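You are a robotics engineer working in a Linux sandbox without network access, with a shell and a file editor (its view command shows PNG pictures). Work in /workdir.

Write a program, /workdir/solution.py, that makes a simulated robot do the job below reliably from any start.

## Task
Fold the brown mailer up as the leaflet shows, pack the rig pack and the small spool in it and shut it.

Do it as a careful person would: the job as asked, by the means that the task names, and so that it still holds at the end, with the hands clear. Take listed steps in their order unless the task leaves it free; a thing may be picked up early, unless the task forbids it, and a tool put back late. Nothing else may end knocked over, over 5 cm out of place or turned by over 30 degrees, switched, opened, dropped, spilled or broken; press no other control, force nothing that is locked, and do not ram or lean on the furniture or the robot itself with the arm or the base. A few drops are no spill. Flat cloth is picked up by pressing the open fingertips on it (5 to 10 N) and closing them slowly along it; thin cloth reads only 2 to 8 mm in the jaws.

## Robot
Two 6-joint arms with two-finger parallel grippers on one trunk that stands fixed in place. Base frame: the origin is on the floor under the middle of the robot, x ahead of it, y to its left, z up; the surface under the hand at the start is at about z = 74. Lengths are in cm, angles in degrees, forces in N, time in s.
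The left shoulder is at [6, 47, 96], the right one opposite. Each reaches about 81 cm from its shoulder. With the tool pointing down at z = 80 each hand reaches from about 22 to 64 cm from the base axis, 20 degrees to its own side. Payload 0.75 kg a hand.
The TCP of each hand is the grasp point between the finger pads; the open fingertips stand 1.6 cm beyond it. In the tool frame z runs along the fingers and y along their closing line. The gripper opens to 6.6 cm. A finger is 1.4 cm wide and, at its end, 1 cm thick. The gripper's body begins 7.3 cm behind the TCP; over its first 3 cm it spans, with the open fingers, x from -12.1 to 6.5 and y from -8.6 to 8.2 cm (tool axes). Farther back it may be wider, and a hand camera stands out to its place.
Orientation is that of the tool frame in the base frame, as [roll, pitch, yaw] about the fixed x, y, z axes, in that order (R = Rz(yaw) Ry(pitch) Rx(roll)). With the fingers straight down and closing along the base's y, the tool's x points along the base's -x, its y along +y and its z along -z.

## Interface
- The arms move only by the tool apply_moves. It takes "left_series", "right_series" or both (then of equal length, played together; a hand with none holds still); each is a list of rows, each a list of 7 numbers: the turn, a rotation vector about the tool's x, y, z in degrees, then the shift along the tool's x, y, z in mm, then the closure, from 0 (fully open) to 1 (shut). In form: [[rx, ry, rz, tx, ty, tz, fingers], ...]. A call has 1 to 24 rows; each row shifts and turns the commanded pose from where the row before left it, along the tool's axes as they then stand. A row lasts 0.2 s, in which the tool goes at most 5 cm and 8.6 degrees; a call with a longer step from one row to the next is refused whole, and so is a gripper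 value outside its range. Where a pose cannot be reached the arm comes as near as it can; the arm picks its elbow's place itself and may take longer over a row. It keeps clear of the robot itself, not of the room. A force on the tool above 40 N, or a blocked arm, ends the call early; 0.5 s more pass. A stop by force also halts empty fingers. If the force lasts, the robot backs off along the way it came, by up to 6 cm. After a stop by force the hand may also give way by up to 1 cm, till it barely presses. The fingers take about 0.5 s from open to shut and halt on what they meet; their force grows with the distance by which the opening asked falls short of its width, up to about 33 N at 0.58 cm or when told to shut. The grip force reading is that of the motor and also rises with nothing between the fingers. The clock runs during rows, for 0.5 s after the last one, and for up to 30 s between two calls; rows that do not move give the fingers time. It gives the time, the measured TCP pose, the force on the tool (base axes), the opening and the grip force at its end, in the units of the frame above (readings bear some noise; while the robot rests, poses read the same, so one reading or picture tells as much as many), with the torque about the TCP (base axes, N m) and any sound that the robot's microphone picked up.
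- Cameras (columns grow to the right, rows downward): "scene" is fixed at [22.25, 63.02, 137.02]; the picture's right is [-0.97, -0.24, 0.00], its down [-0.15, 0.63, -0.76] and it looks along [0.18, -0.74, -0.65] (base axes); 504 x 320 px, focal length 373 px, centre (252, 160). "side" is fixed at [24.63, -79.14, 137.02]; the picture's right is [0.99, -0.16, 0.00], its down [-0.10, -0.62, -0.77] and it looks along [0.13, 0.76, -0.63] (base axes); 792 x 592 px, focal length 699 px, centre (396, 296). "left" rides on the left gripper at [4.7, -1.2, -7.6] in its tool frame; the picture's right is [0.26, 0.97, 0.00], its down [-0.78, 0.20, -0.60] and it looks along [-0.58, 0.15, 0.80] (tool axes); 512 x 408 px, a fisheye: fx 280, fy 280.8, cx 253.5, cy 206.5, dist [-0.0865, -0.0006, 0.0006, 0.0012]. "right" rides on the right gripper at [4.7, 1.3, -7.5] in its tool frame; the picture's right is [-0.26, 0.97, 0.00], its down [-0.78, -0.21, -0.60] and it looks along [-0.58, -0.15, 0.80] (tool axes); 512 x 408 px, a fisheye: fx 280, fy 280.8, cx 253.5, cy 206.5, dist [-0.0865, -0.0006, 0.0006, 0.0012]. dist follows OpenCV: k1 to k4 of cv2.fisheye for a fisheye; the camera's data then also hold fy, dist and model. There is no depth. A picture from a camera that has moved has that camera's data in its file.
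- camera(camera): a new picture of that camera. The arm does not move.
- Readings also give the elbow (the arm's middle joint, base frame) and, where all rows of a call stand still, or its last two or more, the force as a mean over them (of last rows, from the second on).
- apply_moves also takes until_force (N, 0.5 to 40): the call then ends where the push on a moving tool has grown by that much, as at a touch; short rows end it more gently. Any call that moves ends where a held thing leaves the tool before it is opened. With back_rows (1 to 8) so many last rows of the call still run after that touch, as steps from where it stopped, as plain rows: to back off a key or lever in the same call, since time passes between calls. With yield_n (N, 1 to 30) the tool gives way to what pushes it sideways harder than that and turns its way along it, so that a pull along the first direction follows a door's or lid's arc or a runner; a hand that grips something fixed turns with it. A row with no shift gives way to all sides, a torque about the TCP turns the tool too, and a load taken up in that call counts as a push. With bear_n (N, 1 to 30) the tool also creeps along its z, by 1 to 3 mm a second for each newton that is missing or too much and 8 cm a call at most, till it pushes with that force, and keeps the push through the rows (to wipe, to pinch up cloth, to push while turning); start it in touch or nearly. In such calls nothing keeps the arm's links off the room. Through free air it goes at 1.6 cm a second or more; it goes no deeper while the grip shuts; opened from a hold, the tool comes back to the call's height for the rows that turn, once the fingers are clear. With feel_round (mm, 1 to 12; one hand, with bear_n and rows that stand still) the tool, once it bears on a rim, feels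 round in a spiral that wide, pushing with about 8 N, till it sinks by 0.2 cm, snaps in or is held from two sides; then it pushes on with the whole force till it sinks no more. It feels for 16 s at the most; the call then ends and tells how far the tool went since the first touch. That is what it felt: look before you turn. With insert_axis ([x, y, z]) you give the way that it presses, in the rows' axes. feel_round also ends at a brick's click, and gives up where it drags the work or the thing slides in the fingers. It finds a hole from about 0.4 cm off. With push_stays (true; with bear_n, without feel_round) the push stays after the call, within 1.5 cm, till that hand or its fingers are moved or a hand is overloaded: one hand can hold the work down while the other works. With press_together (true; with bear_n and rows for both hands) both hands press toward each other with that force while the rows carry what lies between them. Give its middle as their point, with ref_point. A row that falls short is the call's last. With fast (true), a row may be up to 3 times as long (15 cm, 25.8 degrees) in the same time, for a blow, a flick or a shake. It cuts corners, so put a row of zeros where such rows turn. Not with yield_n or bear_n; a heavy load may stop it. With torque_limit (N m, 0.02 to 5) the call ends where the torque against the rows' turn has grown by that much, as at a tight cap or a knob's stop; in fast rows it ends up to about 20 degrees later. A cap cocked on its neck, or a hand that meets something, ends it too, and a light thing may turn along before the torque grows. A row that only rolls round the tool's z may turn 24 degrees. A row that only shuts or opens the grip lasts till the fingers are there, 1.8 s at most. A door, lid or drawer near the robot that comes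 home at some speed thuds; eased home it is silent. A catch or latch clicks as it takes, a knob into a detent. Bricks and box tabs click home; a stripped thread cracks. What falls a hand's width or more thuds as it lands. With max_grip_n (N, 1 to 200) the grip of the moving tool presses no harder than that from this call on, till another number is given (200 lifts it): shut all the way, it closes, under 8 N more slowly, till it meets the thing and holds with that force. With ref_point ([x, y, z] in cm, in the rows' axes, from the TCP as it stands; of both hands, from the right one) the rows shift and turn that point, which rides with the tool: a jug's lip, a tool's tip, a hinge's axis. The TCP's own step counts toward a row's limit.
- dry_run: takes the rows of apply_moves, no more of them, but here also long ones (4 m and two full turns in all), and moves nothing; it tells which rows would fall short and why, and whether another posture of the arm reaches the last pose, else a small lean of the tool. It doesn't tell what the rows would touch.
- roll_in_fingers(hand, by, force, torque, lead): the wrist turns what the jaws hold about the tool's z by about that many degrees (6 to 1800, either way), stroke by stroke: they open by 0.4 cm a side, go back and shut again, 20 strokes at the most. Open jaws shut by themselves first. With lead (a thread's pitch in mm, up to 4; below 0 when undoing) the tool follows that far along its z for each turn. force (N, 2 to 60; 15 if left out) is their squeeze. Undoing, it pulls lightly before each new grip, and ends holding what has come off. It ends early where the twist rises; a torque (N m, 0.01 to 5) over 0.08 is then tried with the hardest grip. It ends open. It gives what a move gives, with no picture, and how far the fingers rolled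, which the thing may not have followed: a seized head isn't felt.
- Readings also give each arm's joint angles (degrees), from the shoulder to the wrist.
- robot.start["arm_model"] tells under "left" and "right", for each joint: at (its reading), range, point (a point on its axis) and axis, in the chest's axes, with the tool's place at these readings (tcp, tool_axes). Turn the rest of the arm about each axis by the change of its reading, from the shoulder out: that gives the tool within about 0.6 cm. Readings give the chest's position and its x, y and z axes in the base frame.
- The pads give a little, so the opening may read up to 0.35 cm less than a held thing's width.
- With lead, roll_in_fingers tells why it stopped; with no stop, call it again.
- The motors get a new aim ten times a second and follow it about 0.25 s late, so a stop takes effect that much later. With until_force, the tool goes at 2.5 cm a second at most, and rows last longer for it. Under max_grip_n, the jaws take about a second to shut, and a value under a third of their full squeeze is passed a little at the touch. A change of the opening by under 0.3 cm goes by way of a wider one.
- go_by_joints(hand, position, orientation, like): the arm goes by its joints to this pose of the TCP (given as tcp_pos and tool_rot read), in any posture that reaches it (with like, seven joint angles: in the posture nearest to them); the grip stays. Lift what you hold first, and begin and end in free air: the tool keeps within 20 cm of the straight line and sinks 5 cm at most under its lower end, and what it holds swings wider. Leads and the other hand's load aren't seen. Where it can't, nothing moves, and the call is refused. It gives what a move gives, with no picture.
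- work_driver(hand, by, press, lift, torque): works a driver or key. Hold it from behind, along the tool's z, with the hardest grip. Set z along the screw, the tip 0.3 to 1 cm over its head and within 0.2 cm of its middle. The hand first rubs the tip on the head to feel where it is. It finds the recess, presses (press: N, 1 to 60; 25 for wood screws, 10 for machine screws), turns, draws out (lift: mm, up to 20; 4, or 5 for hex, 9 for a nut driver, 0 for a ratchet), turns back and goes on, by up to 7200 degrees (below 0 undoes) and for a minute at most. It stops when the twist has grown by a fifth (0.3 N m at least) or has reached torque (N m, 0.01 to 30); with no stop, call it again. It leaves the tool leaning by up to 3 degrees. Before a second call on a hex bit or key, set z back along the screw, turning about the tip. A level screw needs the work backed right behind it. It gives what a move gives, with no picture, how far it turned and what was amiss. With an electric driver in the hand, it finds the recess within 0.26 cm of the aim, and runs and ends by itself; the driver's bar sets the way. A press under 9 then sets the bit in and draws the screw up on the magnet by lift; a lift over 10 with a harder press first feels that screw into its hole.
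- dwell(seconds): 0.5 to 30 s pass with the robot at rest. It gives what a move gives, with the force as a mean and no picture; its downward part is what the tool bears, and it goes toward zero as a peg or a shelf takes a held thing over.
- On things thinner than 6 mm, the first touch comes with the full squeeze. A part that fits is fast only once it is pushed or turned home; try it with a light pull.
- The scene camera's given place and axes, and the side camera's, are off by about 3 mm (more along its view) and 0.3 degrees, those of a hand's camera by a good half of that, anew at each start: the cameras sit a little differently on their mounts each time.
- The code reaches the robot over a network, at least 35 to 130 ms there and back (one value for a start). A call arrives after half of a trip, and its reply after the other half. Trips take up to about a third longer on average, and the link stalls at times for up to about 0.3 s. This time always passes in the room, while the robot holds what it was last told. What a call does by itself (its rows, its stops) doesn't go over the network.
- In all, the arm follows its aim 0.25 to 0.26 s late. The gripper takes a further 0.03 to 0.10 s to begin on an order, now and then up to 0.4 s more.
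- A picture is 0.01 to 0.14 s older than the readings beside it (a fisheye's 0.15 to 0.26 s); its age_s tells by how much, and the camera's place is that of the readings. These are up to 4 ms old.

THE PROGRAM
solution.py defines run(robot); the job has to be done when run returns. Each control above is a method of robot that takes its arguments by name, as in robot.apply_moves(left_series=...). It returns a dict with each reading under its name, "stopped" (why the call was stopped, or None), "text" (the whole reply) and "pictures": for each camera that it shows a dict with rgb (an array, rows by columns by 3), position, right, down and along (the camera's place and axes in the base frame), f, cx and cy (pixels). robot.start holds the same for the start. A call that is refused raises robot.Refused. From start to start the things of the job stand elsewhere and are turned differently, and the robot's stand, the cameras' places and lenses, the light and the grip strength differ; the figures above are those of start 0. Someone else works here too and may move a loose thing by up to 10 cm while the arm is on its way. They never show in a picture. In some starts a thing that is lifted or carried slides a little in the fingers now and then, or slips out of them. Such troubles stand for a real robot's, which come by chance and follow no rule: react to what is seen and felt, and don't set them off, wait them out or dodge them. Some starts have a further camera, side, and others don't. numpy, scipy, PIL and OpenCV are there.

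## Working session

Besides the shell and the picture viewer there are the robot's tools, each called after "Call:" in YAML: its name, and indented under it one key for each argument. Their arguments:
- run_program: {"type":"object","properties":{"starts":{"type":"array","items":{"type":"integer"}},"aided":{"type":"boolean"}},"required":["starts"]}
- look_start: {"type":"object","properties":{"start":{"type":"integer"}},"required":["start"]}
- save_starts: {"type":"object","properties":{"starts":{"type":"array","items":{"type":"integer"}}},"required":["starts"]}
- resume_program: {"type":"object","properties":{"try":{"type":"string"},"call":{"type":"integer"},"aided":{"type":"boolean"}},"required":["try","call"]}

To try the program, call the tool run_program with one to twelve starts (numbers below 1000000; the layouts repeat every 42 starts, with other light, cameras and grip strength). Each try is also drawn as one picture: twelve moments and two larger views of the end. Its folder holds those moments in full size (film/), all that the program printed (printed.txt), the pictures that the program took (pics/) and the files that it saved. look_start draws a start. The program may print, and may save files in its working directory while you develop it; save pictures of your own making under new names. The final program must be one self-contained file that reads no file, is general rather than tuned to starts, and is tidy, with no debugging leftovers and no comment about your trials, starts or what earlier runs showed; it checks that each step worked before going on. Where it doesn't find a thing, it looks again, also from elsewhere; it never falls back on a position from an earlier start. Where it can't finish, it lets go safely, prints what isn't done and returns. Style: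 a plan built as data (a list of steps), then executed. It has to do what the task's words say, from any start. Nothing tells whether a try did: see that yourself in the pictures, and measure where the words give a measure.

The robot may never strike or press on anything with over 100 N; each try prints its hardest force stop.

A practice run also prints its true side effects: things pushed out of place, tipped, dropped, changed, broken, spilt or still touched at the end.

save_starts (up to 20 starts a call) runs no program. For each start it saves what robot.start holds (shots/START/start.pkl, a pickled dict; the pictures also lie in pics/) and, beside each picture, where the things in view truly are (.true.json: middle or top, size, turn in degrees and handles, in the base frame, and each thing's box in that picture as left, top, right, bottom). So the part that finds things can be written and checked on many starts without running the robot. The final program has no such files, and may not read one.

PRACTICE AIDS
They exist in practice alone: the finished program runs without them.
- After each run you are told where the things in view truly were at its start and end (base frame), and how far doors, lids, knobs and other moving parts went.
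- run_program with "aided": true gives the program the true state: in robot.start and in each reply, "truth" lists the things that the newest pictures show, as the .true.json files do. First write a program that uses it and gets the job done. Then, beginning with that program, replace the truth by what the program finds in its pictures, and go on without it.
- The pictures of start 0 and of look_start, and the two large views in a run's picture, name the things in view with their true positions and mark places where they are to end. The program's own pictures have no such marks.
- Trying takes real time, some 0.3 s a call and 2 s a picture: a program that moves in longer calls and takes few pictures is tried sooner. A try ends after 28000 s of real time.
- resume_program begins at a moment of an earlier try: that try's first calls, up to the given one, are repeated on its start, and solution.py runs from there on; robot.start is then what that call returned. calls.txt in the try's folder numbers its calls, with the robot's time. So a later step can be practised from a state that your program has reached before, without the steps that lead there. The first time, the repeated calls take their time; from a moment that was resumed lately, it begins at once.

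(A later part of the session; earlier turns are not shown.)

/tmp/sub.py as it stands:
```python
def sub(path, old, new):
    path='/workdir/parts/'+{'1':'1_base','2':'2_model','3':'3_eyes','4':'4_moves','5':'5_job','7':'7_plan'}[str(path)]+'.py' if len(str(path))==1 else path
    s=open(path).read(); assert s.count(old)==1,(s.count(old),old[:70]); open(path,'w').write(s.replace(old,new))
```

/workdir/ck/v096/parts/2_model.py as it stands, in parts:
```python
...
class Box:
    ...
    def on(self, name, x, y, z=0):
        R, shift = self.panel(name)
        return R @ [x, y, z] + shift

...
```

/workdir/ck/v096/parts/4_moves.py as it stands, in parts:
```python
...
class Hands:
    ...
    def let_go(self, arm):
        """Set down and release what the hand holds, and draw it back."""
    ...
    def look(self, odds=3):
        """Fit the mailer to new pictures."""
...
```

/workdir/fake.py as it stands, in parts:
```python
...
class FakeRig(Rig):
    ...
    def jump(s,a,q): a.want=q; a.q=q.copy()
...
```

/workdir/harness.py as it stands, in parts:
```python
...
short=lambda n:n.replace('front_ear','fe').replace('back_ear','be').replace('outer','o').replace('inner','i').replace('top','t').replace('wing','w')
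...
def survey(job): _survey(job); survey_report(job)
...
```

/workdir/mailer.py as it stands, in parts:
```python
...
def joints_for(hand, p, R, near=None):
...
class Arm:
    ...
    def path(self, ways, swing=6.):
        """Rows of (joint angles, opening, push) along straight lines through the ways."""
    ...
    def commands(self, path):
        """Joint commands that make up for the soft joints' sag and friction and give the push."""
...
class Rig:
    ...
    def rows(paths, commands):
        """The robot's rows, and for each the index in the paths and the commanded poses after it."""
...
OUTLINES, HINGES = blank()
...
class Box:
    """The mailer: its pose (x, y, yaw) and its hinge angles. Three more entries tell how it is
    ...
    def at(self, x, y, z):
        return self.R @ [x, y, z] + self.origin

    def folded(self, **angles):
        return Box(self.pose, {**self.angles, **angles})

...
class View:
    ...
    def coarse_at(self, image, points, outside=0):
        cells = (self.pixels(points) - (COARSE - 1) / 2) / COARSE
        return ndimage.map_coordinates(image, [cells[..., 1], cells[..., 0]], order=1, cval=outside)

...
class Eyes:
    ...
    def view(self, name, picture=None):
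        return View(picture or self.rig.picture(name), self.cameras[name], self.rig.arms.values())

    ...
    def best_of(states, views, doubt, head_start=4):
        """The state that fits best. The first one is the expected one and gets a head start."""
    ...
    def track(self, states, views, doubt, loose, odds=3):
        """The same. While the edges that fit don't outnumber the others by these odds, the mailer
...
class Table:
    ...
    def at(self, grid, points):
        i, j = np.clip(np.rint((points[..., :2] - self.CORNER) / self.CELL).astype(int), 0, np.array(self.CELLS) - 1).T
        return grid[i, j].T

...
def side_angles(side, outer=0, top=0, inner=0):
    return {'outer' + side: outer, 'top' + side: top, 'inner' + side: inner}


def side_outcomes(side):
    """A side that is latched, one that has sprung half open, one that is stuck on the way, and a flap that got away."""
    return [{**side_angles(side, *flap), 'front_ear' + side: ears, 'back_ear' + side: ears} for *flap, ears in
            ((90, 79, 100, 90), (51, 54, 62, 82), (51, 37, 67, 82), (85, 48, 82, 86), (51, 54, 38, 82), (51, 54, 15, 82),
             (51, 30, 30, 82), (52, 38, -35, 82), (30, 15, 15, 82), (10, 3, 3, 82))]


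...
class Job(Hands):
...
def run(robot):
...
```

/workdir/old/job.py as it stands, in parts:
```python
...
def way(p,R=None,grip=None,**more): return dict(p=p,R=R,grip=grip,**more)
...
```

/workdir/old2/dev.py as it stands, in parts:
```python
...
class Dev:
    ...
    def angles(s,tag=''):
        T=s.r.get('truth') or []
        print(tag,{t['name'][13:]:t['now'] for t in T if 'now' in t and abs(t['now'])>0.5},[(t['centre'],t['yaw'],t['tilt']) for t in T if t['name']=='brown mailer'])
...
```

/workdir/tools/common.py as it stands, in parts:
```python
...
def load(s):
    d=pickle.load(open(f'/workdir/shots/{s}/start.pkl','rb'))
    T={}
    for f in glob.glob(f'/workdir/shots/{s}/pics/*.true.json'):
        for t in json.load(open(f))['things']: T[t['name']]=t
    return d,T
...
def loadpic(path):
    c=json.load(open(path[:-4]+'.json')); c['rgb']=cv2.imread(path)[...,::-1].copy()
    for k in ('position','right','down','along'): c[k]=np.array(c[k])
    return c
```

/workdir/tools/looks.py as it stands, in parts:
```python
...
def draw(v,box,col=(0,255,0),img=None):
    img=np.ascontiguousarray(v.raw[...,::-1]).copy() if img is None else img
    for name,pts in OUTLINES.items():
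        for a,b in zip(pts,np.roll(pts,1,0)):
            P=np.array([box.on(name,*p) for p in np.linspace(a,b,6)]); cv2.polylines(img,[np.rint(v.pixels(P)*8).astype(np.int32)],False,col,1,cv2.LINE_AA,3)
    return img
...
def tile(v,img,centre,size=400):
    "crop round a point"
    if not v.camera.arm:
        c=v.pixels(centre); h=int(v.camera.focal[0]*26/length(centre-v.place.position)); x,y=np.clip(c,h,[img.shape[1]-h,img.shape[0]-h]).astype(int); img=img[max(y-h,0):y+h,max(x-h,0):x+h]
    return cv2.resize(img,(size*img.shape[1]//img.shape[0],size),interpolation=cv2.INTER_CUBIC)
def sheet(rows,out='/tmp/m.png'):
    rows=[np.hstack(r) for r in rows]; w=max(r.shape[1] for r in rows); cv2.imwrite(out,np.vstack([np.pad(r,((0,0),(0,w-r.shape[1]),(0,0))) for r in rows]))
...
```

```bash
cd /workdir && sed -n '/    def overview/,/def folding/p' parts/5_job.py; cat fake.py | head -60; sed -n '/^class Camera/,/^class View/p' parts/3_eyes.py | head -24; sed -n '/^class Arm/,/def commands/p' parts/1_base.py | head -90; cat tools/common.py | head -20
```

```text
    def overview(self, x=35, y=8):
        self.park(self.right)
        self.travel(self.left, self.left.posture(np.array([x, y, 100.]), frame(-EZ, EY)), OPEN)
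        return [self.eyes.view(name) for name in self.eyes.fixed + ['left']]

    def find_again(self):
        try:
            self.look(odds=6)
        except Stuck:
            self.overview()
            self.look(odds=6)

    def survey(self):
        """Find the blank, learn the arms' and cameras' errors from it, and map the table."""
        eyes = self.eyes
        eyes.forget()
        views = (self.overview(30, 8 + 10 * (self.attempt - 1)) if self.attempt else
                 [eyes.view(name, picture) for name, picture in self.rig.robot.start['pictures'].items()])
        found = eyes.find_blank(views)
        if not found.good:
            raise Stuck('the blank is not to be seen')
        self.box = found.box
        for view in views:
            eyes.sight(view, self.box)
        for arm in (self.right, self.left):
            self.park(self.other(arm))
            for sight in SIGHTS:
                self.travel(arm, self.sighting(arm, *sight), OPEN)
                views.append(eyes.view(arm.name))
                if eyes.sight(views[-1], self.box):
                    eyes.calibrate(self.box, [eyes.cameras[arm.name]])
            if sum(view.camera.arm is arm for view, _, _ in eyes.shots) < 5:
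                raise Stuck(f'the {arm.name} camera does not agree with the others')
        self.box = blank = eyes.calibrate(self.box, list(eyes.cameras.values()))
        views += self.overview()
        eyes.settle(views)
        if eyes.find_blank(views[-1 - len(eyes.fixed):]).box.apart(blank) > 1.5:
            raise Stuck('the blank was moved')
        self.table = Table(views, blank)

    def sighting(self, arm, place, azimuth, tilt, spin):
        """A posture that looks at the blank from the arm's own side, as near as the arm gets."""
        sign, facing = MIRROR[arm.name], Box([*self.box.pose[:2], -90])
        p = facing.at(sign * place[0], *place[1:])
        R = facing.tool(90 - sign * (90 + azimuth), tilt, spin)
        for back in range(0, 40, 2):
            q = arm.posture(p + back * unit((SHOULDER[arm.name] - p) * [.3, 1, 0]) + [max(30 - p[0], 0), 0, 0], R)
            if q is not None and leeway(q) > 8:
                return q
        raise Stuck('the blank is out of reach')

    def folding(self):
"kinematic stand-in: runs the plan with ideal outcomes, to check reach and room"
import sys,pickle,time; sys.path[:0]=['/workdir','/workdir/tools']
import harness; from harness import *
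from common import load
OUT=[]
class Rb:
    class Refused(Exception): pass
class FakeRig(Rig):
    rows_n=holding=0
    def play(s,paths,squeeze=200,**kw):
        for a,p in paths.items():
            a.want,a.gap,a.push=p[-1]; a.q=a.want.copy(); a.width=max(s.holding or .5,a.gap+(1.1 if squeeze<20 else 0)); s.holding=s.holding if a.gap>0 else 0; s.rows_n+=len(p)
    def jump(s,a,q): a.want=q; a.q=q.copy()
    def wait(s,t): pass
mailer.Rig=FakeRig
class FakeJob(Job):
    def observe(s,states,doubt,odds): return states[0]
    def choose(s,arm,*a,**k):
        r=super().choose(arm,*a,**k); OUT.append((s.key,r[0],r[1][4:],r[2],s.box.pose)); return r
    def spot(s,item): s.rig.holding=item.width; return s.items[item.name]
    def fetch(s,item,place): super().fetch(item,place); s.rig.holding=0; s.items[item.name]=np.r_[s.box.at(item.slot,0,1.15),0]
    def grasp(s,item,place,R): s.go(s.right,Way(place[:3]-held_middle(R),R)); s.go(s.right,Way(gap=0)); return place
    def draw_nearer(s,item,place):
        super().draw_nearer(item,place); s.rig.holding=0; h=unit((SHOULDER['right']-place[:3])*[1,1,0]); s.items[item.name]=place+[*3.2*h,-28]
    def off_middle(s,item): return NOTHING
    def latch(s,arm,side,*k): super().latch(arm,side,*k); s.latched.add(side)
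    def find_item(s,item): return s.items[item.name]
class Open:
    def room(s,p): return 9
    room_to_lie=lambda s,r:9
def make(start,table=None):
    d,T=load(start); rb=Rb(); rb.start=d; j=FakeJob(rb); m=T['brown mailer']; j.box=Box([*m['centre'][:2],m['yaw']]); j.table=table or Open(); j.key=''
    j.items={n:np.array([*T[n]['centre'],T[n]['yaw']]) for n in('rig pack','small spool')}
    j.park(j.right); return j
def dry(j,first=1,last=99):
    for stage in PLAN[first:last]:
        for step in stage.steps:
            j.key=step.act.__name__+''.join(' '+str(getattr(a,'name',a)) for a in step.args[:1])
            for j.attempt in range(step.tries):
                if step.done(j): break
                try: step.act(j,*step.args)
                except Stuck as e: return f'{j.key}: {e} at {j.box.pose}'
            if not step.done(j): return f'{j.key} not done'
if __name__=='__main__':
    j=make(int(sys.argv[1])); t=time.time(); print(dry(j),time.time()-t,j.rig.rows_n)
    for o in OUT: print(o[0],'%.1f'%o[1],o[2],str(o[3]).replace('np.float64',''),o[4])
class Camera:
    """A camera's lens, the errors of its given place, and the table's colour as it sees it."""
    DOUBT = np.array([.4, .4, .4, .3, .3, .3])

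    def __init__(self, picture, arm=None):
        self.arm, self.errors = arm, arm.errors if arm else np.zeros(6)
        self.centre = np.array([picture['cx'], picture['cy']])
        self.focal = np.array([picture['f'], picture.get('fy', picture['f'])])
        self.bend = picture['dist'] if picture.get('model') == 'fisheye' else None
        self.table, self.table_share = np.array([105, 112, 115], np.float32), 20
        self.height, self.width = picture['rgb'].shape[:2]
        cells = np.stack(np.meshgrid(np.arange(self.width // COARSE), np.arange(self.height // COARSE)), -1)
        self.rays = self.rays_at(cells * COARSE + (COARSE - 1) / 2).astype(np.float32)

    def radius(self, angle):
        if self.bend is None:
            return np.tan(np.minimum(angle, 1.4))
        return angle * np.polyval([*self.bend[::-1], 1], angle**2)

    def pixels(self, points):
        off = length(points[..., :2]) + 1e-9
        radius = self.radius(np.minimum(np.arctan2(off, points[..., 2]), 1.7))
        return self.centre + self.focal * points[..., :2] * (radius / off)[..., None]

class Arm:
    """One arm: what it reads, what it was told, and how it strays from both."""
    DOUBT = np.array([2, 1, 1, 4, 4, 4, .7, .7, .7, .18, .18, .18])

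    def __init__(self, name, reply):
        self.name = name
        self.errors = np.zeros(12)          # of the joints, the shoulder's place and the camera's
        self.read(reply)
        self.aim, self.want = self.read_pose, self.q
        self.gap, self.push, self.squeeze = OPEN, NOTHING, 200
        self.adrift = False                 # after a stop the commanded pose is only roughly known
        self.last_way = np.zeros(6)         # the direction in which each joint last moved
        self.extra_lag, self.samples = np.zeros((2, 6)), np.ones((2, 6))

    def read(self, reply):
        angles = Rotation.from_euler('xyz', reply[self.name + '_tool_rot'], degrees=True)
        self.read_pose = np.array(reply[self.name + '_tcp_pos']), angles.as_matrix()
        self.width = reply[self.name + '_grip_width']
        self.force = np.array(reply[self.name + '_ft_force'])
        self.q = np.delete(reply[self.name + '_joint angles'], 2)
        finer = joints_for(self.name, *self.read_pose, self.q)
        if finer is not None and abs(finer - self.q).max() < .3:
            self.q = finer

    def pose(self, q, errors=None):
        """The true fingertip place and tool axes at the read joint angles q."""
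        errors = self.errors if errors is None else errors
        p, R = tool_pose(self.name, q + errors[:6])
        return p + errors[6:9] + TIP * R[:, 2], R

    def posture(self, p, R, near=None):
        near = None if near is None else near + self.errors[:6]
        q = joints_for(self.name, p - self.errors[6:9] - TIP * R[:, 2], R, near)
        return None if q is None else q - self.errors[:6]

    def reaches(self, p, R):
        q = self.posture(p, R, self.want)
        return q is not None and leeway(q) > -.8

    def higher(self, q, rise):
        """The same wrist angles with the wrist higher, drawn in where the arm would be stretched."""
        _, points, R = chain(self.name, q)
        wrist = points[3] - points[0]
        if rise == 0 or wrist[2] > 34:
            return q
        wrist[2] = min(wrist[2] + rise, 34)
        wrist[:2] *= min(1, np.sqrt(57**2 - wrist[2]**2) / length(wrist[:2]))
        return np.r_[joints_for(self.name, wrist + points[0] + HAND * R[:, 2], R)[:3], q[3:]]

    def filled(self, ways):
        last = Way(*self.pose(self.want), self.gap, self.push)
        for way in ways:
            kept = {key: getattr(last, key) for key in ('p', 'R', 'gap', 'push') if getattr(way, key) is None}
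            last = replace(way, **kept)
            yield last

    def path(self, ways, swing=6.):
        """Rows of (joint angles, opening, push) along straight lines through the ways."""
        (p, R), q, push, rows = self.pose(self.want), self.want, self.push, []
        for way in self.filled(ways):
            vector = turn_of(R.T @ way.R)
            n = int(np.ceil(max(way.rows, length(way.p - p) / way.step, length(vector) / swing) - 1e-6))
            for part in np.arange(1, n + 1) / n:
                q = self.posture(p + (way.p - p) * part, R @ turn(vector * part), q)
                if q is None or (q < LOWEST + 1).any() or (q > HIGHEST - 1).any():
                    raise Stuck(f'the {self.name} arm does not reach')
                rows.append((q, way.gap, push + (way.push - push) * part))
            p, R, push = way.p, way.R, way.push
        return rows

    def commands(self, path):
import json,glob,pickle,numpy as np,cv2
def load(s):
    d=pickle.load(open(f'/workdir/shots/{s}/start.pkl','rb'))
    T={}
    for f in glob.glob(f'/workdir/shots/{s}/pics/*.true.json'):
        for t in json.load(open(f))['things']: T[t['name']]=t
    return d,T
def project(c,P):
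    R=np.array([c['right'],c['down'],c['along']]); q=(np.asarray(P)-np.array(c['position']))@R.T
    if c.get('model')=='fisheye':
        r=np.hypot(q[...,0],q[...,1])+1e-9; th=np.arctan2(r,q[...,2]); k=c['dist']; t2=th*th
        d=th*(1+t2*(k[0]+t2*(k[1]+t2*(k[2]+t2*k[3]))))/r
        return np.stack([c['cx']+c['f']*d*q[...,0],c['cy']+c['fy']*d*q[...,1]],-1)
    return np.stack([c['cx']+c['f']*q[...,0]/q[...,2],c['cy']+c['f']*q[...,1]/q[...,2]],-1)
def loadpic(path):
    c=json.load(open(path[:-4]+'.json')); c['rgb']=cv2.imread(path)[...,::-1].copy()
    for k in ('position','right','down','along'): c[k]=np.array(c[k])
    return c
```

Call:
save_starts:
  starts: [126,121,125]

```text
shots/126: start.pkl, pics/000_scene.true.json, pics/000_right.true.json, pics/000_left.true.json, pics/000_side.true.json
shots/121: start.pkl, pics/000_scene.true.json, pics/000_right.true.json, pics/000_left.true.json, pics/000_side.true.json
shots/125: start.pkl, pics/000_scene.true.json, pics/000_right.true.json, pics/000_left.true.json, pics/000_side.true.json
```

```bash
cd /workdir && cat > tools/replay.py <<'EOF'
"offline looks at the pictures of an unaided run"
import sys,glob,os,pickle; sys.path[:0]=['/workdir','/workdir/tools']
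from harness import *
from common import load,loadpic
from looks import draw,tile,sheet
class Rb: pass
class Replay:
    def __init__(s,run):
        s.run=run=f'/workdir/runs/{run}'; d,T=load(int(run.split('start')[1])); rb=Rb(); rb.start=d; s.job=j=Job(rb)
        F=sorted(f for f in glob.glob(run+'/pics/*.png') if not os.path.basename(f).startswith('000'))
        s.pics=dict(zip([int(l.split()[0]) for l in open(run+'/calls.txt') if l.split()[-1]=='camera'],F)); s.mount={}
        for n,a in j.rig.arms.items():
            p,R=a.read_pose; c=d['pictures'][n]; s.mount[n]=R.T@(np.array(c['position'])-p),R.T@np.array([c[k] for k in('right','down','along')]).T
        it=iter(s.pics); j.rig.picture=lambda name:s.picture(next(it)); j.park=lambda a:None; j.travel=lambda *a:None; j.attempt=0; j.survey()
    def picture(s,call):
        f=s.pics[call]; c=loadpic(f); n=f[:-4].split('_')[-1]
        if n in s.mount:
            t,M=s.mount[n]; R=Rotation.from_matrix(np.array([c[k] for k in('right','down','along')]).T@M.T).as_matrix(); a=s.job.rig.arms[n]
            q=joints_for(n,c['position']-R@t,R)
            if q is not None: a.q=a.want=q
        return c
    def views(s,call,widths={}):
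        calls=[]
        while call in s.pics: calls.append(call); call+=1
        P=[(s.pics[c][:-4].split('_')[-1],s.picture(c)) for c in calls]; out=[]
        for n,w in widths.items(): s.job.rig.arms[n].width=w
        for n,p in P: v=s.job.eyes.view(n,p); v.name,v.raw=n,p['rgb']; out.append(v)
        return out
fmt=lambda b:str(b.pose)+' '+' '.join(f'{short(k)}={v:.0f}' for k,v in b.angles.items() if abs(v)>.5)
EOF
cat > /tmp/t.py <<'EOF'
import sys; sys.path[:0]=['/workdir/tools']
from replay import *
r=Replay('097_start126'); print(r.job.box.pose,r.job.left.errors)
base={**side_outcomes('L')[0],**side_outcomes('R')[0],**side_angles('L',90,91,88),**side_angles('R',90,91,88),'front':87,'back':88.5,'lid':18,'wingL':93,'wingR':102,'tuck':108}
box=Box((31.5,9.5,-96),base); rows=[]
for call in(408,465,503,541):
    V=r.views(call,dict(left=5,right=2)); others=[dict(lid=33,tuck=2)]+[dict(tuck=a) for a in range(0,67,14)]+[dict(wingR=174),dict(lid=2)]
    doubt={'x':1,'y':1,'yaw':3,**{n:3 for n in HINGES if box[n]},'lid':8,'tuck':8,'wingR':8}
    f=r.job.eyes.track([box]+[box.folded(**o) for o in others],V,doubt,['lid','tuck','wingL','wingR'])
    print(call,f.box.pose,{k:round(f.box[k]) for k in('lid','tuck','wingL','wingR')},'%.0f'%f.score,f.right,f.wrong)
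    for t in(2,28,56,80,108):
        g=r.job.eyes.best_of([f.box.folded(tuck=t,lid=18)],V,doubt,0); print('   ',t,{k:round(g.box[k]) for k in('lid','tuck','wingL','wingR')},'%.0f'%g.score,g.right,g.wrong,g.possible)
    rows.append([tile(v,draw(v,f.box),f.box.at(0,0,4),300) for v in V])
sheet(rows,'/workdir/view/s.png')
EOF
sleep 20; OMP_NUM_THREADS=1 python /tmp/t.py
```

```text
[ 35.6   3.3 -72.5] [ 0.3 -0.3  0.1 -1.3 -0.5  1.  -0.3 -0.  -0.2  0.2 -0.  -0.1]
408 [ 32.4  10.4 -98.2] {'lid': 25, 'tuck': 77, 'wingL': 95, 'wingR': 103} 488 323.0 59.0
    2 {'lid': 25, 'tuck': 11, 'wingL': 94, 'wingR': 103} 451 303.0 34.0 True
    28 {'lid': 23, 'tuck': 19, 'wingL': 94, 'wingR': 103} 349 219.0 39.0 True
    56 {'lid': 25, 'tuck': 77, 'wingL': 94, 'wingR': 103} 489 319.0 59.0 True
    80 {'lid': 25, 'tuck': 100, 'wingL': 94, 'wingR': 103} 489 330.0 57.0 True
    108 {'lid': 24, 'tuck': 102, 'wingL': 94, 'wingR': 103} 396 244.0 56.0 True
465 [ 32.2  10.4 -98.3] {'lid': 21, 'tuck': 109, 'wingL': 97, 'wingR': 101} 408 238.0 53.0
    2 {'lid': 22, 'tuck': 13, 'wingL': 97, 'wingR': 102} 391 229.0 36.0 True
    28 {'lid': 21, 'tuck': 18, 'wingL': 97, 'wingR': 102} 375 217.0 40.0 True
    56 {'lid': 22, 'tuck': 76, 'wingL': 96, 'wingR': 101} 396 232.0 62.0 True
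    80 {'lid': 22, 'tuck': 87, 'wingL': 96, 'wingR': 101} 401 232.0 61.0 True
    108 {'lid': 22, 'tuck': 108, 'wingL': 96, 'wingR': 101} 408 240.0 55.0 True
503 [ 32.   10.4 -97.9] {'lid': 20, 'tuck': 37, 'wingL': 96, 'wingR': 101} 419 258.0 36.0
    2 {'lid': 20, 'tuck': 15, 'wingL': 97, 'wingR': 101} 382 235.0 38.0 True
    28 {'lid': 19, 'tuck': 20, 'wingL': 97, 'wingR': 101} 384 230.0 37.0 True
    56 {'lid': 20, 'tuck': 77, 'wingL': 96, 'wingR': 102} 419 254.0 57.0 True
    80 {'lid': 20, 'tuck': 88, 'wingL': 96, 'wingR': 102} 420 248.0 56.0 True
    108 {'lid': 20, 'tuck': 109, 'wingL': 96, 'wingR': 102} 428 259.0 57.0 True
541 [ 32.   10.2 -98. ] {'lid': 20, 'tuck': 109, 'wingL': 96, 'wingR': 100} 402 242.0 56.0
    2 {'lid': 20, 'tuck': 7, 'wingL': 96, 'wingR': 100} 390 234.0 34.0 True
    28 {'lid': 20, 'tuck': 19, 'wingL': 96, 'wingR': 100} 381 225.0 36.0 True
    56 {'lid': 21, 'tuck': 77, 'wingL': 96, 'wingR': 101} 401 242.0 60.0 True
    80 {'lid': 21, 'tuck': 89, 'wingL': 96, 'wingR': 101} 405 238.0 57.0 True
    108 {'lid': 21, 'tuck': 109, 'wingL': 96, 'wingR': 100} 424 251.0 50.0 True
```

```bash
cd /workdir && sed -n '/^class Edges/,/^class Camera/p;/^class Fit/,/^def fit/p' parts/3_eyes.py | head -90; sed -n '/    def edges(self/,/^@dataclass\|^def /p' parts/3_eyes.py | head -75; sed -n '/^def search/,/^class Eyes/p' parts/3_eyes.py
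```

```text
class Edges:
    panel: np.ndarray
    flat: np.ndarray        # the sample's place in the flat blank
    normal: np.ndarray      # of the plane through the camera in which the edge was found
    spread: np.ndarray
    miss: np.ndarray
    found: np.ndarray
    backed: np.ndarray      # there is card behind it
    dark: np.ndarray        # too dark to tell

    def tally(self):
        """Points for the edges that are where they should be, and the count of those that are and aren't."""
        right = self.found & (abs(self.miss) < 2.2 * self.spread)
        wrong = ~right & ~self.dark
        rim = ~self.backed
        return np.array([np.where(rim, right - 1. * wrong, .6 * right - .3 * wrong).sum(),
                         (right & rim).sum(), (wrong & rim).sum()])


@dataclass
class Fit:
class Fit:
    box: Box
    box: Box
    places: list
    places: list
    spread: np.ndarray
    spread: np.ndarray
    score: float
    score: float
    right: int
    right: int
    wrong: int
    wrong: int


    @property
    @property
    def good(self):
    def good(self):
        return self.right > 25 and self.right > 1.5 * self.wrong
        return self.right > 25 and self.right > 1.5 * self.wrong


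    @property
    @property
    def likely(self):
    def likely(self):
        """Where an arm hides most of the mailer, many edges are looked for in vain."""
        """Where an arm hides most of the mailer, many edges are looked for in vain."""
        return self.good or self.right > max(60, .6 * self.wrong)
        return self.good or self.right > max(60, .6 * self.wrong)


    @property
    @property
    def possible(self):
    def possible(self):
        return all(self.box['top' + side] > -20 and self.box['inner' + side] > -60 for side in SIDE)
        return all(self.box['top' + side] > -20 and self.box['inner' + side] > -60 for side in SIDE)




POSE = ['x', 'y', 'yaw']
POSE = ['x', 'y', 'yaw']




def changed(box, names, change):
def changed(box, names, change):
    change = dict(zip(names, change))
    change = dict(zip(names, change))
    return Box(box.pose + [change.pop(name, 0) for name in POSE],
    return Box(box.pose + [change.pop(name, 0) for name in POSE],
               {**box.angles, **{name: box[name] + by for name, by in change.items()}})
               {**box.angles, **{name: box[name] + by for name, by in change.items()}})




def slopes(box, names, panel, points):
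def slopes(box, names, panel, points):
    """How points of the mailer move with each of the named quantities."""
    """How points of the mailer move with each of the named quantities."""
    out, local = [], (points - box.origin) @ box.R
    out, local = [], (points - box.origin) @ box.R
    for name in names:
    for name in names:
    def edges(self, box, reach):
        """Look for the mailer's visible edges within reach of where they should be."""
        R, shift = box.frames
        folded = np.array([name == 'base' or abs(box[name]) > 25 for name in PANELS])[EDGE_HINGE]
        panel, flat, flat_way = EDGE_PANEL[folded], EDGE_POINT[folded], EDGE_WAY[folded]
        place = lambda vectors: np.einsum('nij,nj->ni', R[panel], vectors)
        way, eye = place(flat_way), self.place.position
        out = unit(np.cross(way, place(flat) + shift[panel] - eye))
        out *= np.sign((out * np.cross(way, R[panel, :, 2])).sum(1))[:, None]
        flat = flat + EZ * CARD / 2 * np.sign((out * R[panel, :, 2]).sum(1))[:, None]
        points = place(flat) + shift[panel]

        eye_flat = np.einsum('pi,pij->pj', eye - shift, R)[:, None]
        covered, backed = False, False
        for off in (-.15, .3):
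            seen = (points + off * out - shift[:, None]) @ R
            part = eye_flat[..., 2] / (eye_flat[..., 2] - seen[..., 2] + 1e-9)
            hit = (part > 0) & (beyond(eye_flat + part[..., None] * (seen - eye_flat)) < .05)
            hit[panel, np.arange(len(panel))] = False
            covered, backed = covered | (hit & (part < 1) & (abs(seen[..., 2]) > .2)).any(0), hit.any(0)
        clear = self.coarse_at(self.hidden.astype(np.float32), points, 1) < .3
        keep = clear & ~covered & (length(np.cross(way, unit(points - eye))) > .25)
        panel, flat, points, way, out, backed = (a[keep] for a in (panel, flat, points, way, out, backed))

        pixel = self.pixels(points)
        along, across = ((self.pixels(points + .05 * v) - pixel) / .05 for v in (way, out))
        across -= unit(along) * (across * unit(along)).sum(1)[:, None]
        scale = length(across)
        span = np.maximum(reach, 2.5 / scale)
        steps = np.arange(-23, 24) * np.maximum(span / 20, .5 / scale)[:, None]
        spots = pixel[:, None] + steps[..., None] * across[:, None] + np.array([-.2, 0, .2])[:, None, None, None] * along[:, None]
        brown, light = (ndimage.map_coordinates(image, [spots[..., 1], spots[..., 0]], order=1, cval=none).mean(0)
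                        for image, none in ((self.brown, 0), (self.light, -3)))
        steps, inner, outer = steps[:, 3:-3], np.s_[:, :-6], np.s_[:, 6:]
        rim = (brown[inner] - brown[outer]) / .06 * (light[outer] > -.6) * (brown[outer] < .09)
        fold = np.minimum(abs(light[inner] - light[outer]) / .1, 4) * (np.minimum(brown[inner], brown[outer]) > .04)
        strength = np.where(backed[:, None], fold, rim) * (abs(steps) <= span[:, None])
        best = (strength * (1 - .4 * (steps / span[:, None])**2)).argmax(1)[:, None]
        peak = np.take_along_axis(strength, best, 1)
        weight = np.maximum(strength - .6 * peak, 0) * (abs(np.arange(41) - best) <= 5) + 1e-9
        miss = (weight * steps).sum(1) / weight.sum(1)
        dark = (light[:, 17:30].min(1) < -.6) & (brown[:, 17:30].min(1) < .03)
        normal = unit(np.cross(way, points + miss[:, None] * out - eye)) @ self.place.axes
        spread = np.hypot(.6 / scale, np.where(backed, .12, .05))
        return Edges(panel, flat, normal, spread, miss, peak[:, 0] > 1, backed, dark)


@dataclass
def search(box, views, span, swing, count=3):
    """The poses near the given one at which the mailer best covers brown and only brown."""
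    flat = Box((0, 0, 0), box.angles)
    R, shift = flat.frames
    inward = np.cross(EZ, EDGE_WAY)
    inside, around = ((np.einsum('nij,nj->ni', R[EDGE_PANEL], EDGE_POINT + off * inward) + shift[EDGE_PANEL])[::5]
                      for off in (1, -2))
    around = around[(around[:, 2] < TABLE + .5) & (np.array([flat.distance(p[None]) for p in around]) > 1.5)]
    points, sign = np.vstack([inside, around]), np.r_[np.ones(len(inside)), -np.ones(len(around))]
    points = points - TABLE * EZ
    reach, layers = span + 29, np.arange(int(points[:, 2].max()) + 2)
    steps = np.arange(-reach, reach + 1)
    grid = np.stack(np.meshgrid(box.pose[0] + steps, box.pose[1] + steps, TABLE + layers, indexing='ij'), -1)
    evidence = np.lib.stride_tricks.sliding_window_view(sum(view.coarse_at(view.evidence, grid) for view in views),
                                                        (2 * span + 1,) * 2, (0, 1))
    yaws = box.pose[2] + np.arange(-swing, swing + .1, 4)
    cells = [np.rint(points @ turn(EZ * yaw).T + [29, 29, 0]).astype(int) for yaw in yaws]
    scores = np.array([np.tensordot(sign, evidence[tuple(cell.T)], 1) for cell in cells])
    peaks = np.argwhere(scores == ndimage.maximum_filter(scores, 7))
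    best = sorted(peaks, key=lambda i: -scores[tuple(i)])[:count]
    return [box.moved([box.pose[0] + x - span, box.pose[1] + y - span, yaws[yaw]]) for yaw, x, y in best]


class Eyes:
```

View /workdir/view/s.png

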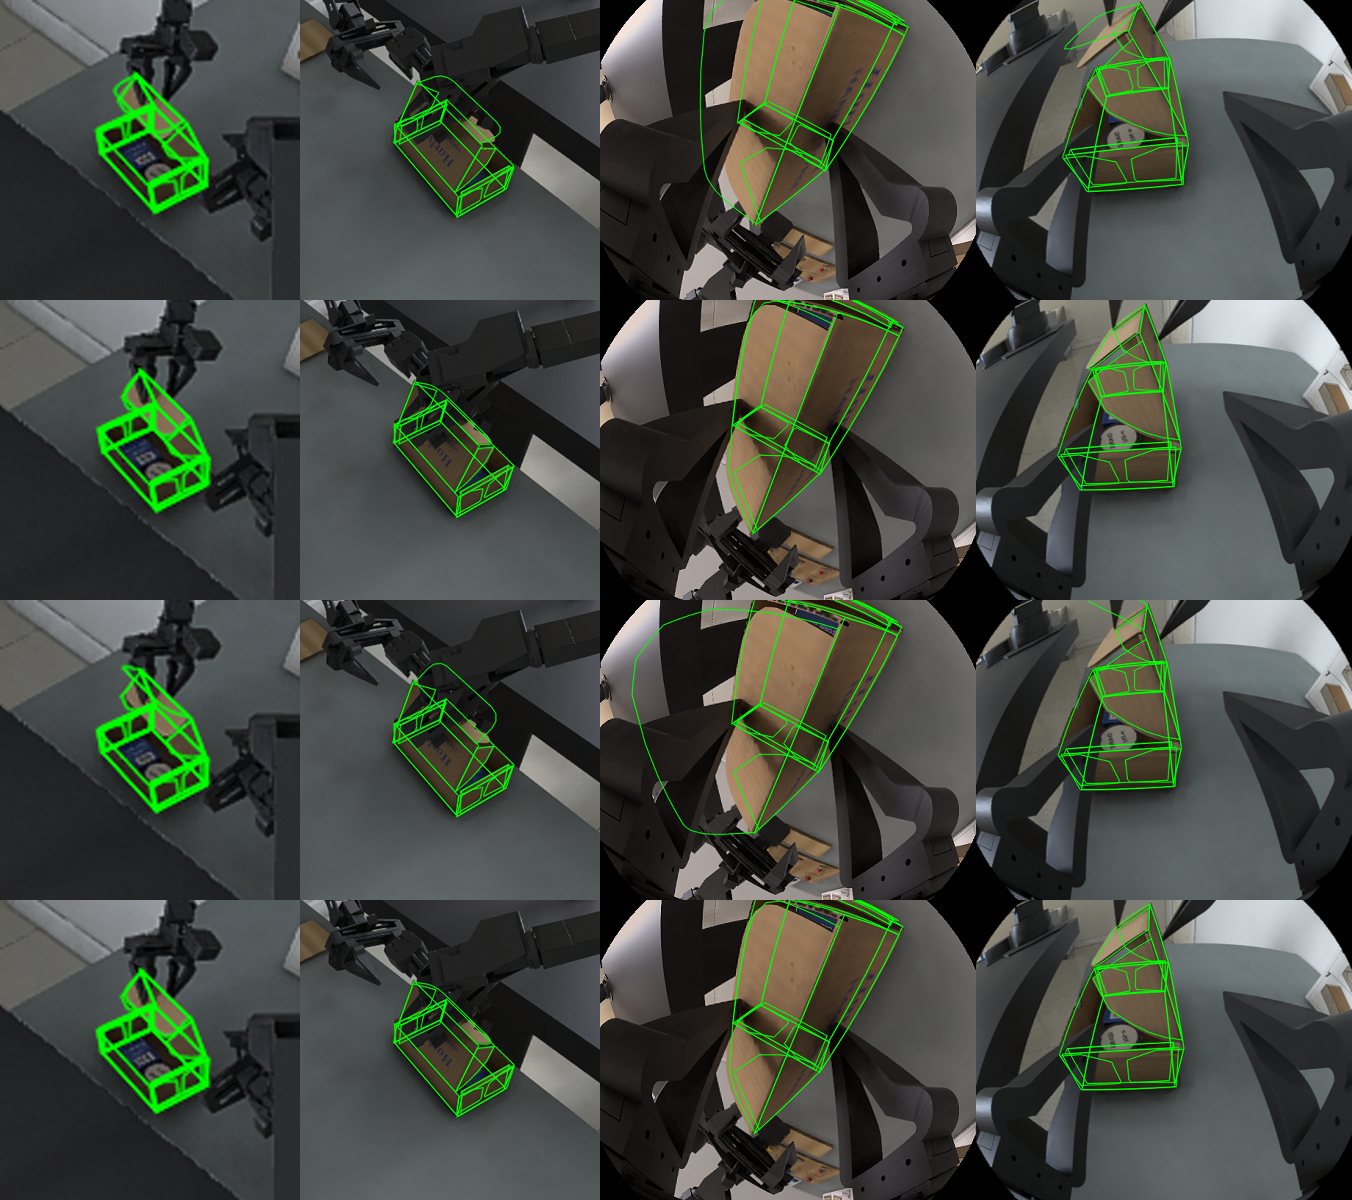

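```bash
cd /workdir && cat > /tmp/e.py <<'EOF'
from sub import sub
sub(3, '''    def edges(self, box, reach):
''', '''    def no_card_at(self, points):
        """The share of the points in view at which there is no card."""
        points = points[self.coarse_at(self.hidden.astype(np.float32), points, 1) < .3]
        return (self.coarse_at(self.evidence, points) < .5).sum() / max(len(points), 5)

    def edges(self, box, reach):
''')
EOF
PYTHONPATH=tools:$PYTHONPATH python /tmp/e.py; ./build.sh; grep -n "'tuck'" parts/2_model.py | head -4; cat > /tmp/t.py <<'EOF'
import sys; sys.path[:0]=['/workdir/tools']
from replay import *
from looks import views
pts=lambda b:np.array([b.on('tuck',x,y) for x in np.arange(-6,6.1,1.5) for y in(23,24,25,26)])
for run in sorted(glob.glob('/workdir/runs/09[23]_*')):
    for f in sorted(glob.glob(run+'/look_*.pkl')):
        L=pickle.load(open(f,'rb'))
        if L['step'].startswith('curl_tuck') and abs(L['states'][0][1].get('tuck',0)-108)<1 and L['true']:
            V=[v for v in views(run,L) if v.name=='left'][0]; t=Box(*L['true']); b=t
            print(run[-8:],f[-7:-4],'lid %.0f tuck %.0f'%(t['lid'],t['tuck']),['%.2f'%V.no_card_at(pts(b.folded(tuck=a))) for a in(2,15,28,42,56,70,85,105)])
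r=Replay('097_start126')
base={'front':87,'back':88.5,'lid':21,'wingL':93,'wingR':102,'tuck':108}
for call in(408,465,503,541):
    V=r.views(call,dict(left=5,right=2))[2]; b=Box((32.1,10.4,-98),base); print(call,['%.2f'%V.no_card_at(pts(b.folded(tuck=a))) for a in(2,15,28,42,56,70,85,105)])
EOF
OMP_NUM_THREADS=1 python /tmp/t.py
```

```text
16:              'tuck': [(7.3, 20.96), (7.3, 24), (7, 25.1), (6.2, 25.9), (5.1, 26.2)]}
19:              'lid': ('back', (0, 10.95), (0, 1)), 'tuck': ('lid', (0, 20.96), (0, 1))}
_start84 422 lid 18 tuck 108 ['0.33', '0.60', '0.60', '0.75', '0.75', '0.80', '0.50', '0.13']
_start85 407 lid 24 tuck 94 ['0.29', '0.60', '0.75', '0.75', '0.80', '0.50', '0.33', '0.00']
_start86 511 lid 27 tuck 84 ['0.29', '0.29', '0.44', '0.33', '0.50', '0.13', '0.00', '0.00']
_start87 395 lid 26 tuck 89 ['0.29', '0.22', '0.55', '0.40', '0.47', '0.38', '0.18', '0.00']
_start88 432 lid 20 tuck 109 ['0.50', '0.60', '0.80', '0.75', '0.75', '0.80', '0.67', '0.19']
_start89 395 lid 21 tuck 97 ['0.00', '0.50', '0.60', '0.75', '0.75', '0.60', '0.40', '0.00']
_start90 422 lid 19 tuck 107 ['0.20', '0.60', '0.60', '0.75', '0.75', '0.80', '0.55', '0.25']
_start91 393 lid 23 tuck 92 ['0.17', '0.29', '0.38', '0.44', '0.50', '0.43', '0.24', '0.00']
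_start92 446 lid 25 tuck 102 ['0.60', '0.71', '0.75', '0.75', '0.80', '0.82', '0.54', '0.00']
_start94 446 lid 22 tuck 104 ['0.33', '0.60', '0.60', '0.75', '0.75', '0.80', '0.46', '0.00']
_start94 504 lid 19 tuck 108 ['0.00', '0.60', '0.60', '0.83', '0.75', '0.78', '0.55', '0.00']
_start95 412 lid 22 tuck 103 ['0.20', '0.60', '0.60', '0.75', '0.75', '0.80', '0.50', '0.00']
start100 455 lid 20 tuck 108 ['0.40', '0.60', '0.60', '0.75', '0.75', '0.80', '0.73', '0.12']
start102 404 lid 23 tuck 96 ['0.17', '0.29', '0.56', '0.56', '0.55', '0.46', '0.25', '0.00']
start102 443 lid 19 tuck 108 ['0.00', '0.60', '0.60', '0.75', '0.75', '0.80', '0.46', '0.00']
start103 425 lid 19 tuck 106 ['0.17', '0.50', '0.60', '0.75', '0.75', '0.73', '0.40', '0.00']
start104 445 lid 19 tuck 102 ['0.17', '0.50', '0.60', '0.75', '0.78', '0.80', '0.46', '0.00']
start105 369 lid 21 tuck 104 ['0.29', '0.60', '0.60', '0.75', '0.75', '0.80', '0.46', '0.00']
start106 439 lid 21 tuck 102 ['0.00', '0.60', '0.60', '0.75', '0.75', '0.80', '0.46', '0.00']
start107 451 lid 21 tuck 108 ['0.50', '0.60', '0.75', '0.75', '0.80', '0.82', '0.54', '0.00']
_start96 415 lid 23 tuck 104 ['0.40', '0.60', '0.60', '0.75', '0.78', '0.80', '0.54', '0.00']
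_start97 411 lid 35 tuck 2 ['0.00', '0.00', '0.00', '0.00', '0.00', '0.00', '0.00', '0.00']
_start98 419 lid 23 tuck 97 ['0.29', '0.50', '0.75', '0.75', '0.80', '0.50', '0.40', '0.00']
_start99 364 lid 26 tuck 98 ['0.60', '0.60', '0.75', '0.75', '0.80', '0.67', '0.43', '0.00']
408 ['1.00', '1.00', '1.00', '1.00', '1.00', '0.86', '0.79', '0.18']
465 ['0.80', '1.00', '1.00', '1.00', '1.00', '1.00', '1.00', '0.71']
503 ['0.60', '1.00', '1.00', '1.00', '1.00', '1.00', '0.93', '0.44']
541 ['0.80', '1.00', '1.00', '1.00', '1.00', '1.00', '0.93', '0.50']
```

```bash
cd /workdir && cat > /tmp/e.py <<'EOF'
from sub import sub
sub(5, '''        self.let_go(self.right)
        self.look()

    def prop(self):''', '''        self.let_go(self.right)
        self.look()
        if self.box['tuck'] < 72:       # its edge may be lost against the background, but its face would show
            standing = self.box.folded(tuck=max(self.box['tuck'], 35))
            face = np.array([standing.on('tuck', x, y) for x, y in product(np.arange(-6, 6.1, 1.5), range(23, 27))])
            if self.eyes.view('left').no_card_at(face) > .3:
                self.box = self.box.folded(tuck=100)

    def prop(self):''')
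sub(1, '''    def jump(self, arm, q):
        """Go by the joints; this also makes the commanded pose known again after a stop."""
''', '''    def jump(self, arm, q, slips=0):
        """Go by the joints; this also makes the commanded pose known again after a stop.
        So many times card may slide between the fingers on the way."""
''')
sub(1, '''        if reply['stopped'] or abs(arm.q - q).max() > 12:
''', '''        if slips and 'left the tool' in (reply['stopped'] or ''):
            self.jump(arm, q, slips - 1)
        elif reply['stopped'] or abs(arm.q - q).max() > 12:
''')
sub(1, "self.jump(arm, commands[arm][i][0])", "self.jump(arm, commands[arm][i][0], 3)")
sub(5, "- arm.width / 2 > .35 and angle < 12:", "- arm.width / 2 > .35 and name in self.stubborn:")
sub(5, '''        if self.box[name] < angle + 5 < 20:
''', '''        self.stubborn.discard(name)
        if self.box[name] < angle + 5 < 20:
            self.stubborn.add(name)
''')
EOF
PYTHONPATH=tools:$PYTHONPATH python /tmp/e.py; sed -n '/^class Job/,/def overview/p' parts/5_job.py; sed -n '/    def rim/,/^    def [a-z_]*(self/p;/    def toward/,/^    def [a-z_]*(self/p' parts/2_model.py; sed -n '/    def lead/,/^    def [a-z_]*(self/p;/    def choose/,/    def park/p' parts/4_moves.py | head -130; sed -i 's/def jump(s,a,q):/def jump(s,a,q,*k):/' fake.py
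```

```text
class Job(Hands):
    def __init__(self, robot):
        super().__init__(robot)
        self.round, self.attempt, self.presses = 0, 0, 0
        self.tilts = {'back_earL': -2.5, 'front': -2.3}
        self.latched, self.seated, self.fetched, self.packed = set(), set(), set(), set()

    def overview(self, x=35, y=8):
    def rim(self):
        """Points along all panels' edges; the base's come first."""
        return np.vstack([np.linspace(points, np.roll(points, 1, 0), 4, endpoint=False).reshape(-1, 2)
                          @ self.panel(name)[0][:, :2].T + self.panel(name)[1] for name, points in OUTLINES.items()])

    def tool(self, *args):
    def toward(self, *states, count=None):
        """Close states from this one through the given ones."""
        out = []
        for a, b in zip((self,) + states, states):
            move, change = b.pose - a.pose, {name: b[name] - a[name] for name in a.angles}
            n = count or int(max(length(move[:2]) / 1.5, abs(move[2]) / 4, max(map(abs, change.values())) / 5)) + 1
            out += [Box(a.pose + move * part, {name: a[name] + change[name] * part for name in change})
                    for part in np.arange(1, n + 1) / n]
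        return out


def skin(a, b, step):
    """Points on the solid between two rectangles (x0, x1, y0, y1, z)."""
    layers, points = np.linspace(a, b, int(abs(b[4] - a[4]) / step) + 2), []
    for i, (x0, x1, y0, y1, z) in enumerate(layers):
        xs, ys = (np.linspace(lo, hi, int((hi - lo) / step) + 2) for lo, hi in ((x0, x1), (y0, y1)))
        points += [(x, y, z) for x, y in product(xs, ys) if i in (0, len(layers) - 1) or x in (x0, x1) or y in (y0, y1)]
    return np.array(points)


BODY = np.vstack([skin((-2, 2, -7.6, 7.6, -9.4), (-2, 2, -7.6, 7.6, -11.6), 1.4),
                  skin((-3, 3, -2.6, 2.6, -11.6), (-3, 3, -2.6, 2.6, -24), 2.2),
                  skin((3.5, 6.3, -2.3, 2.3, -9), (3.5, 6.6, -2.3, 2.3, -12), 1.6),
                  skin((-10.9, -10.2, -2.3, 2.3, -10), (-12.1, -6, -2.3, 2.3, -12.2), 1.6),
                  skin((-12.1, -3, -2.3, 2.3, -12.6), (-7, -3, -2.3, 2.3, -16.3), 2)])
FINGER = np.vstack([skin((-.67, .67, 0, .85, 0), (-2.4, 2.4, 0, 2.2, -6.3), .9),
                    skin((-2.4, 2.4, 0, 2.3, -7), (-2.2, 2.2, 0, 2.5, -9), 1.3)])
SHUT_FINGERS = np.vstack([FINGER, FINGER * [1, -1, 1]])


def hand_points(p, R, gap, without=-1):
    """Points on the hand, without so much of the fingers' ends."""
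    finger = FINGER[FINGER[:, 2] < -without] + [0, gap / 2, 0]
    return np.vstack([BODY, finger, finger * [1, -1, 1]]) @ R.T + p


def forearm_points(arm, q):
    _, points, _ = chain(arm.name, q + arm.errors[:6])
    return np.linspace(points[3], points[2], 14) + arm.errors[6:9]


def off_stand(points):
    """How far the points keep from the robot's own stand."""
    return np.maximum(points[:, 0] - 18, points[:, 2] - 83.7).min()


def lowest(R, gap=0):
    """How far the fingertips' lowest corner lies under their middle."""
    return .67 * abs(R[2, 0]) + (.8 + gap / 2) * abs(R[2, 1])


def touching(box, name, at, R, off=0, fingers=SHUT_FINGERS):
    """The place from which fingers touch a panel's outer face near a point."""
    flat = fingers @ R.T @ box.panel(name)[0] + [*at, 0]
    over = beyond(flat, PANELS.index(name)) < 0
    return box.on(name, *at, -CARD / 2 - off - flat[over, 2].max())


def behind(edge, inward, up, slope, depth, R, gap=0, off=0):
    """The place from which the leading fingertip touches a sloping plane from behind,
    at some depth under an edge that lies in that plane."""
    normal, along = inward * sind(slope) + up * cosd(slope), cross(inward, up)
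    across = R[:, 1] * np.sign(R[:, 1] @ inward + 1e-9)
    corners = [across * y + R[:, 0] * x for y in (gap / 2 + .85, gap / 2 if gap else -.85) for x in (-.67, .67)]
    corner = max(corners, key=lambda c: c @ normal)
    return edge - depth * (up * sind(slope) - inward * cosd(slope)) - off * normal - corner + (corner @ along) * along


    def choose(self, arm, plan, keys, but=(), enough=1.5):
        """The room that the best variant leaves, what limits it, its key, and its first way and posture."""
        obstacle, variants = self.obstacle(self.other(arm)), []
        for key, cost in keys.items() if isinstance(keys, dict) else product(keys, [0]):
            ways = list(arm.filled(sum(plan(*key), [])))
            for Q in (self.postures(arm, ways, flip) for flip in (False, True)):
                if Q is not None and leeway(Q) > 0:
                    variants.append((min(leeway(Q) / 5, enough), cost + abs(Q[0] - arm.want)[3:].sum() / 2000, key, ways, Q))
        score, best = -99, (-99, 'the joints', None, None, None)
        for bound, cost, key, ways, Q in sorted(variants, key=lambda variant: variant[1] - variant[0]):
            least = bound, 'the joints'
            for way, q in zip(ways, Q):
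                if least[0] - cost <= score:
                    break
                least = min(least, self.room(arm, q, way, obstacle, but))
            if least[0] - cost > score:
                score, best = least[0] - cost, (*least, key, ways[0], Q[0])
        return best

    def approach(self, arm, plan, keys, but=(), enough=1.5):
        room, limit, key, way, q = self.choose(arm, plan, keys, but, enough)
        if room < -.4:
            raise Stuck(f'the {arm.name} arm has no room for {limit}')
        self.travel(arm, q, way.gap)
        return key

    def begin(self, arm, plan, keys, but=(), enough=1.5):
        """Go to the start of a move and look again. Gives its key and its parts, planned from that look."""
        keys = keys if isinstance(keys, dict) else list(keys)
        self.let_go(arm)
        for _ in range(3):
            before, key = self.box, self.approach(arm, plan, keys, but, enough)
            self.look()
            if self.box.apart(before) < 2:
                return key, plan(*key)
        raise Stuck('the mailer does not stay in its place')

    def travel(self, arm, q, gap=None, detours=2):
        """Go to a posture, over the mailer as high as need be."""
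        gap = arm.gap if gap is None else gap
        obstacle, routes = self.obstacle(self.other(arm)), []
        room = lambda posture, opening: self.room(arm, posture, Way(gap=opening, touch=-1), obstacle)[0]
        ends = (arm.want, room(arm.want, arm.gap)), (q, room(q, gap))
        flips = min(q[4] * np.sign(arm.want[4]), abs(arm.want[4])) < 15
        wanted = lambda posture: min(2 + 3 * flips, *(there - .3 + abs(posture - end).max() / 10 for end, there in ends))
        for rise in (0, 4, 9, 15, 22, 30):
            stops = [arm.want, arm.higher(arm.want, rise), arm.higher(q, rise), q]
            legs = [np.linspace(a, b, int(max(abs(b - a) * [2, 2, 2, 1, 1, 1]) / 7) + 2)[1:]
                    for a, b in zip(stops, stops[1:])]
            routes.append((min(room(posture, opening) - wanted(posture)
                               for leg, opening in zip(legs, (arm.gap, max(gap, arm.gap), gap)) for posture in leg), legs))
            if routes[-1][0] >= 0:
                break
        slack, legs = max(routes, key=lambda route: route[0])
        if slack < -1.5 - 3 * flips:
            if not detours:
                raise Stuck(f'the {arm.name} arm finds no free way')
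            self.step_aside(arm, lambda posture: room(posture, arm.gap))
            return self.travel(arm, q, gap, detours - 1)
        if (np.vstack(legs)[:, 4] * np.sign(arm.want[4])).min() < 15:
            for leg in legs:
                self.hop(arm, leg[-1])
            legs = [], [q], [q]
        rows = [(posture, opening, NOTHING) for leg, opening in zip(legs, (arm.gap, gap, gap)) for posture in leg]
        self.rig.play({arm: rows}, free=True)
        if arm.adrift:
            self.hop(arm, arm.higher(q, 1))
            self.rig.play({arm: rows[-1:] * 2})

    def step_aside(self, arm, room):
        """Shift the hand a little, in the direction that has most room."""
        p, R = arm.pose(arm.want)

        def worth(shift):
            Q = [arm.posture(p + part * shift, R, arm.want) for part in (.15, .3, .5, .75, 1)]
            rooms = [-99 if q is None or leeway(q) < 0 else room(q) for q in Q]
            return min(rooms) + .2 * rooms[-1]
        shifts = [7 * unit(heading(azimuth) + up * EZ) for azimuth in range(0, 360, 45) for up in (.2, 1.2)]
        self.go(arm, Way(p + max(shifts + [7 * EZ, -7 * R[:, 2]], key=worth)))

    def hop(self, arm, q, splits=2):
        if abs(q - arm.want).max() < .1:
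            return
        try:
            self.rig.jump(arm, q)
        except self.rig.robot.Refused:
            if not splits:
                raise Stuck(f'the {arm.name} arm cannot change its posture') from None
            self.hop(arm, (arm.want + q) / 2, splits - 1)
            self.hop(arm, q, splits - 1)

    def park(self, arm):
    def lead(self, arm, *states, push=None, bearing=0):
        """Take the held mailer through these states, bearing down on the way and with a push at the end."""
        self.go(arm, *[Way(*self.grips[arm].pose(state), push=-bearing * EZ) for state in self.box.toward(*states)],
                *[Way(push=-push * EZ, rows=2)] if push else [])
        self.box = states[-1]

    def suited(self, arm, plan, keys, but, states):
```

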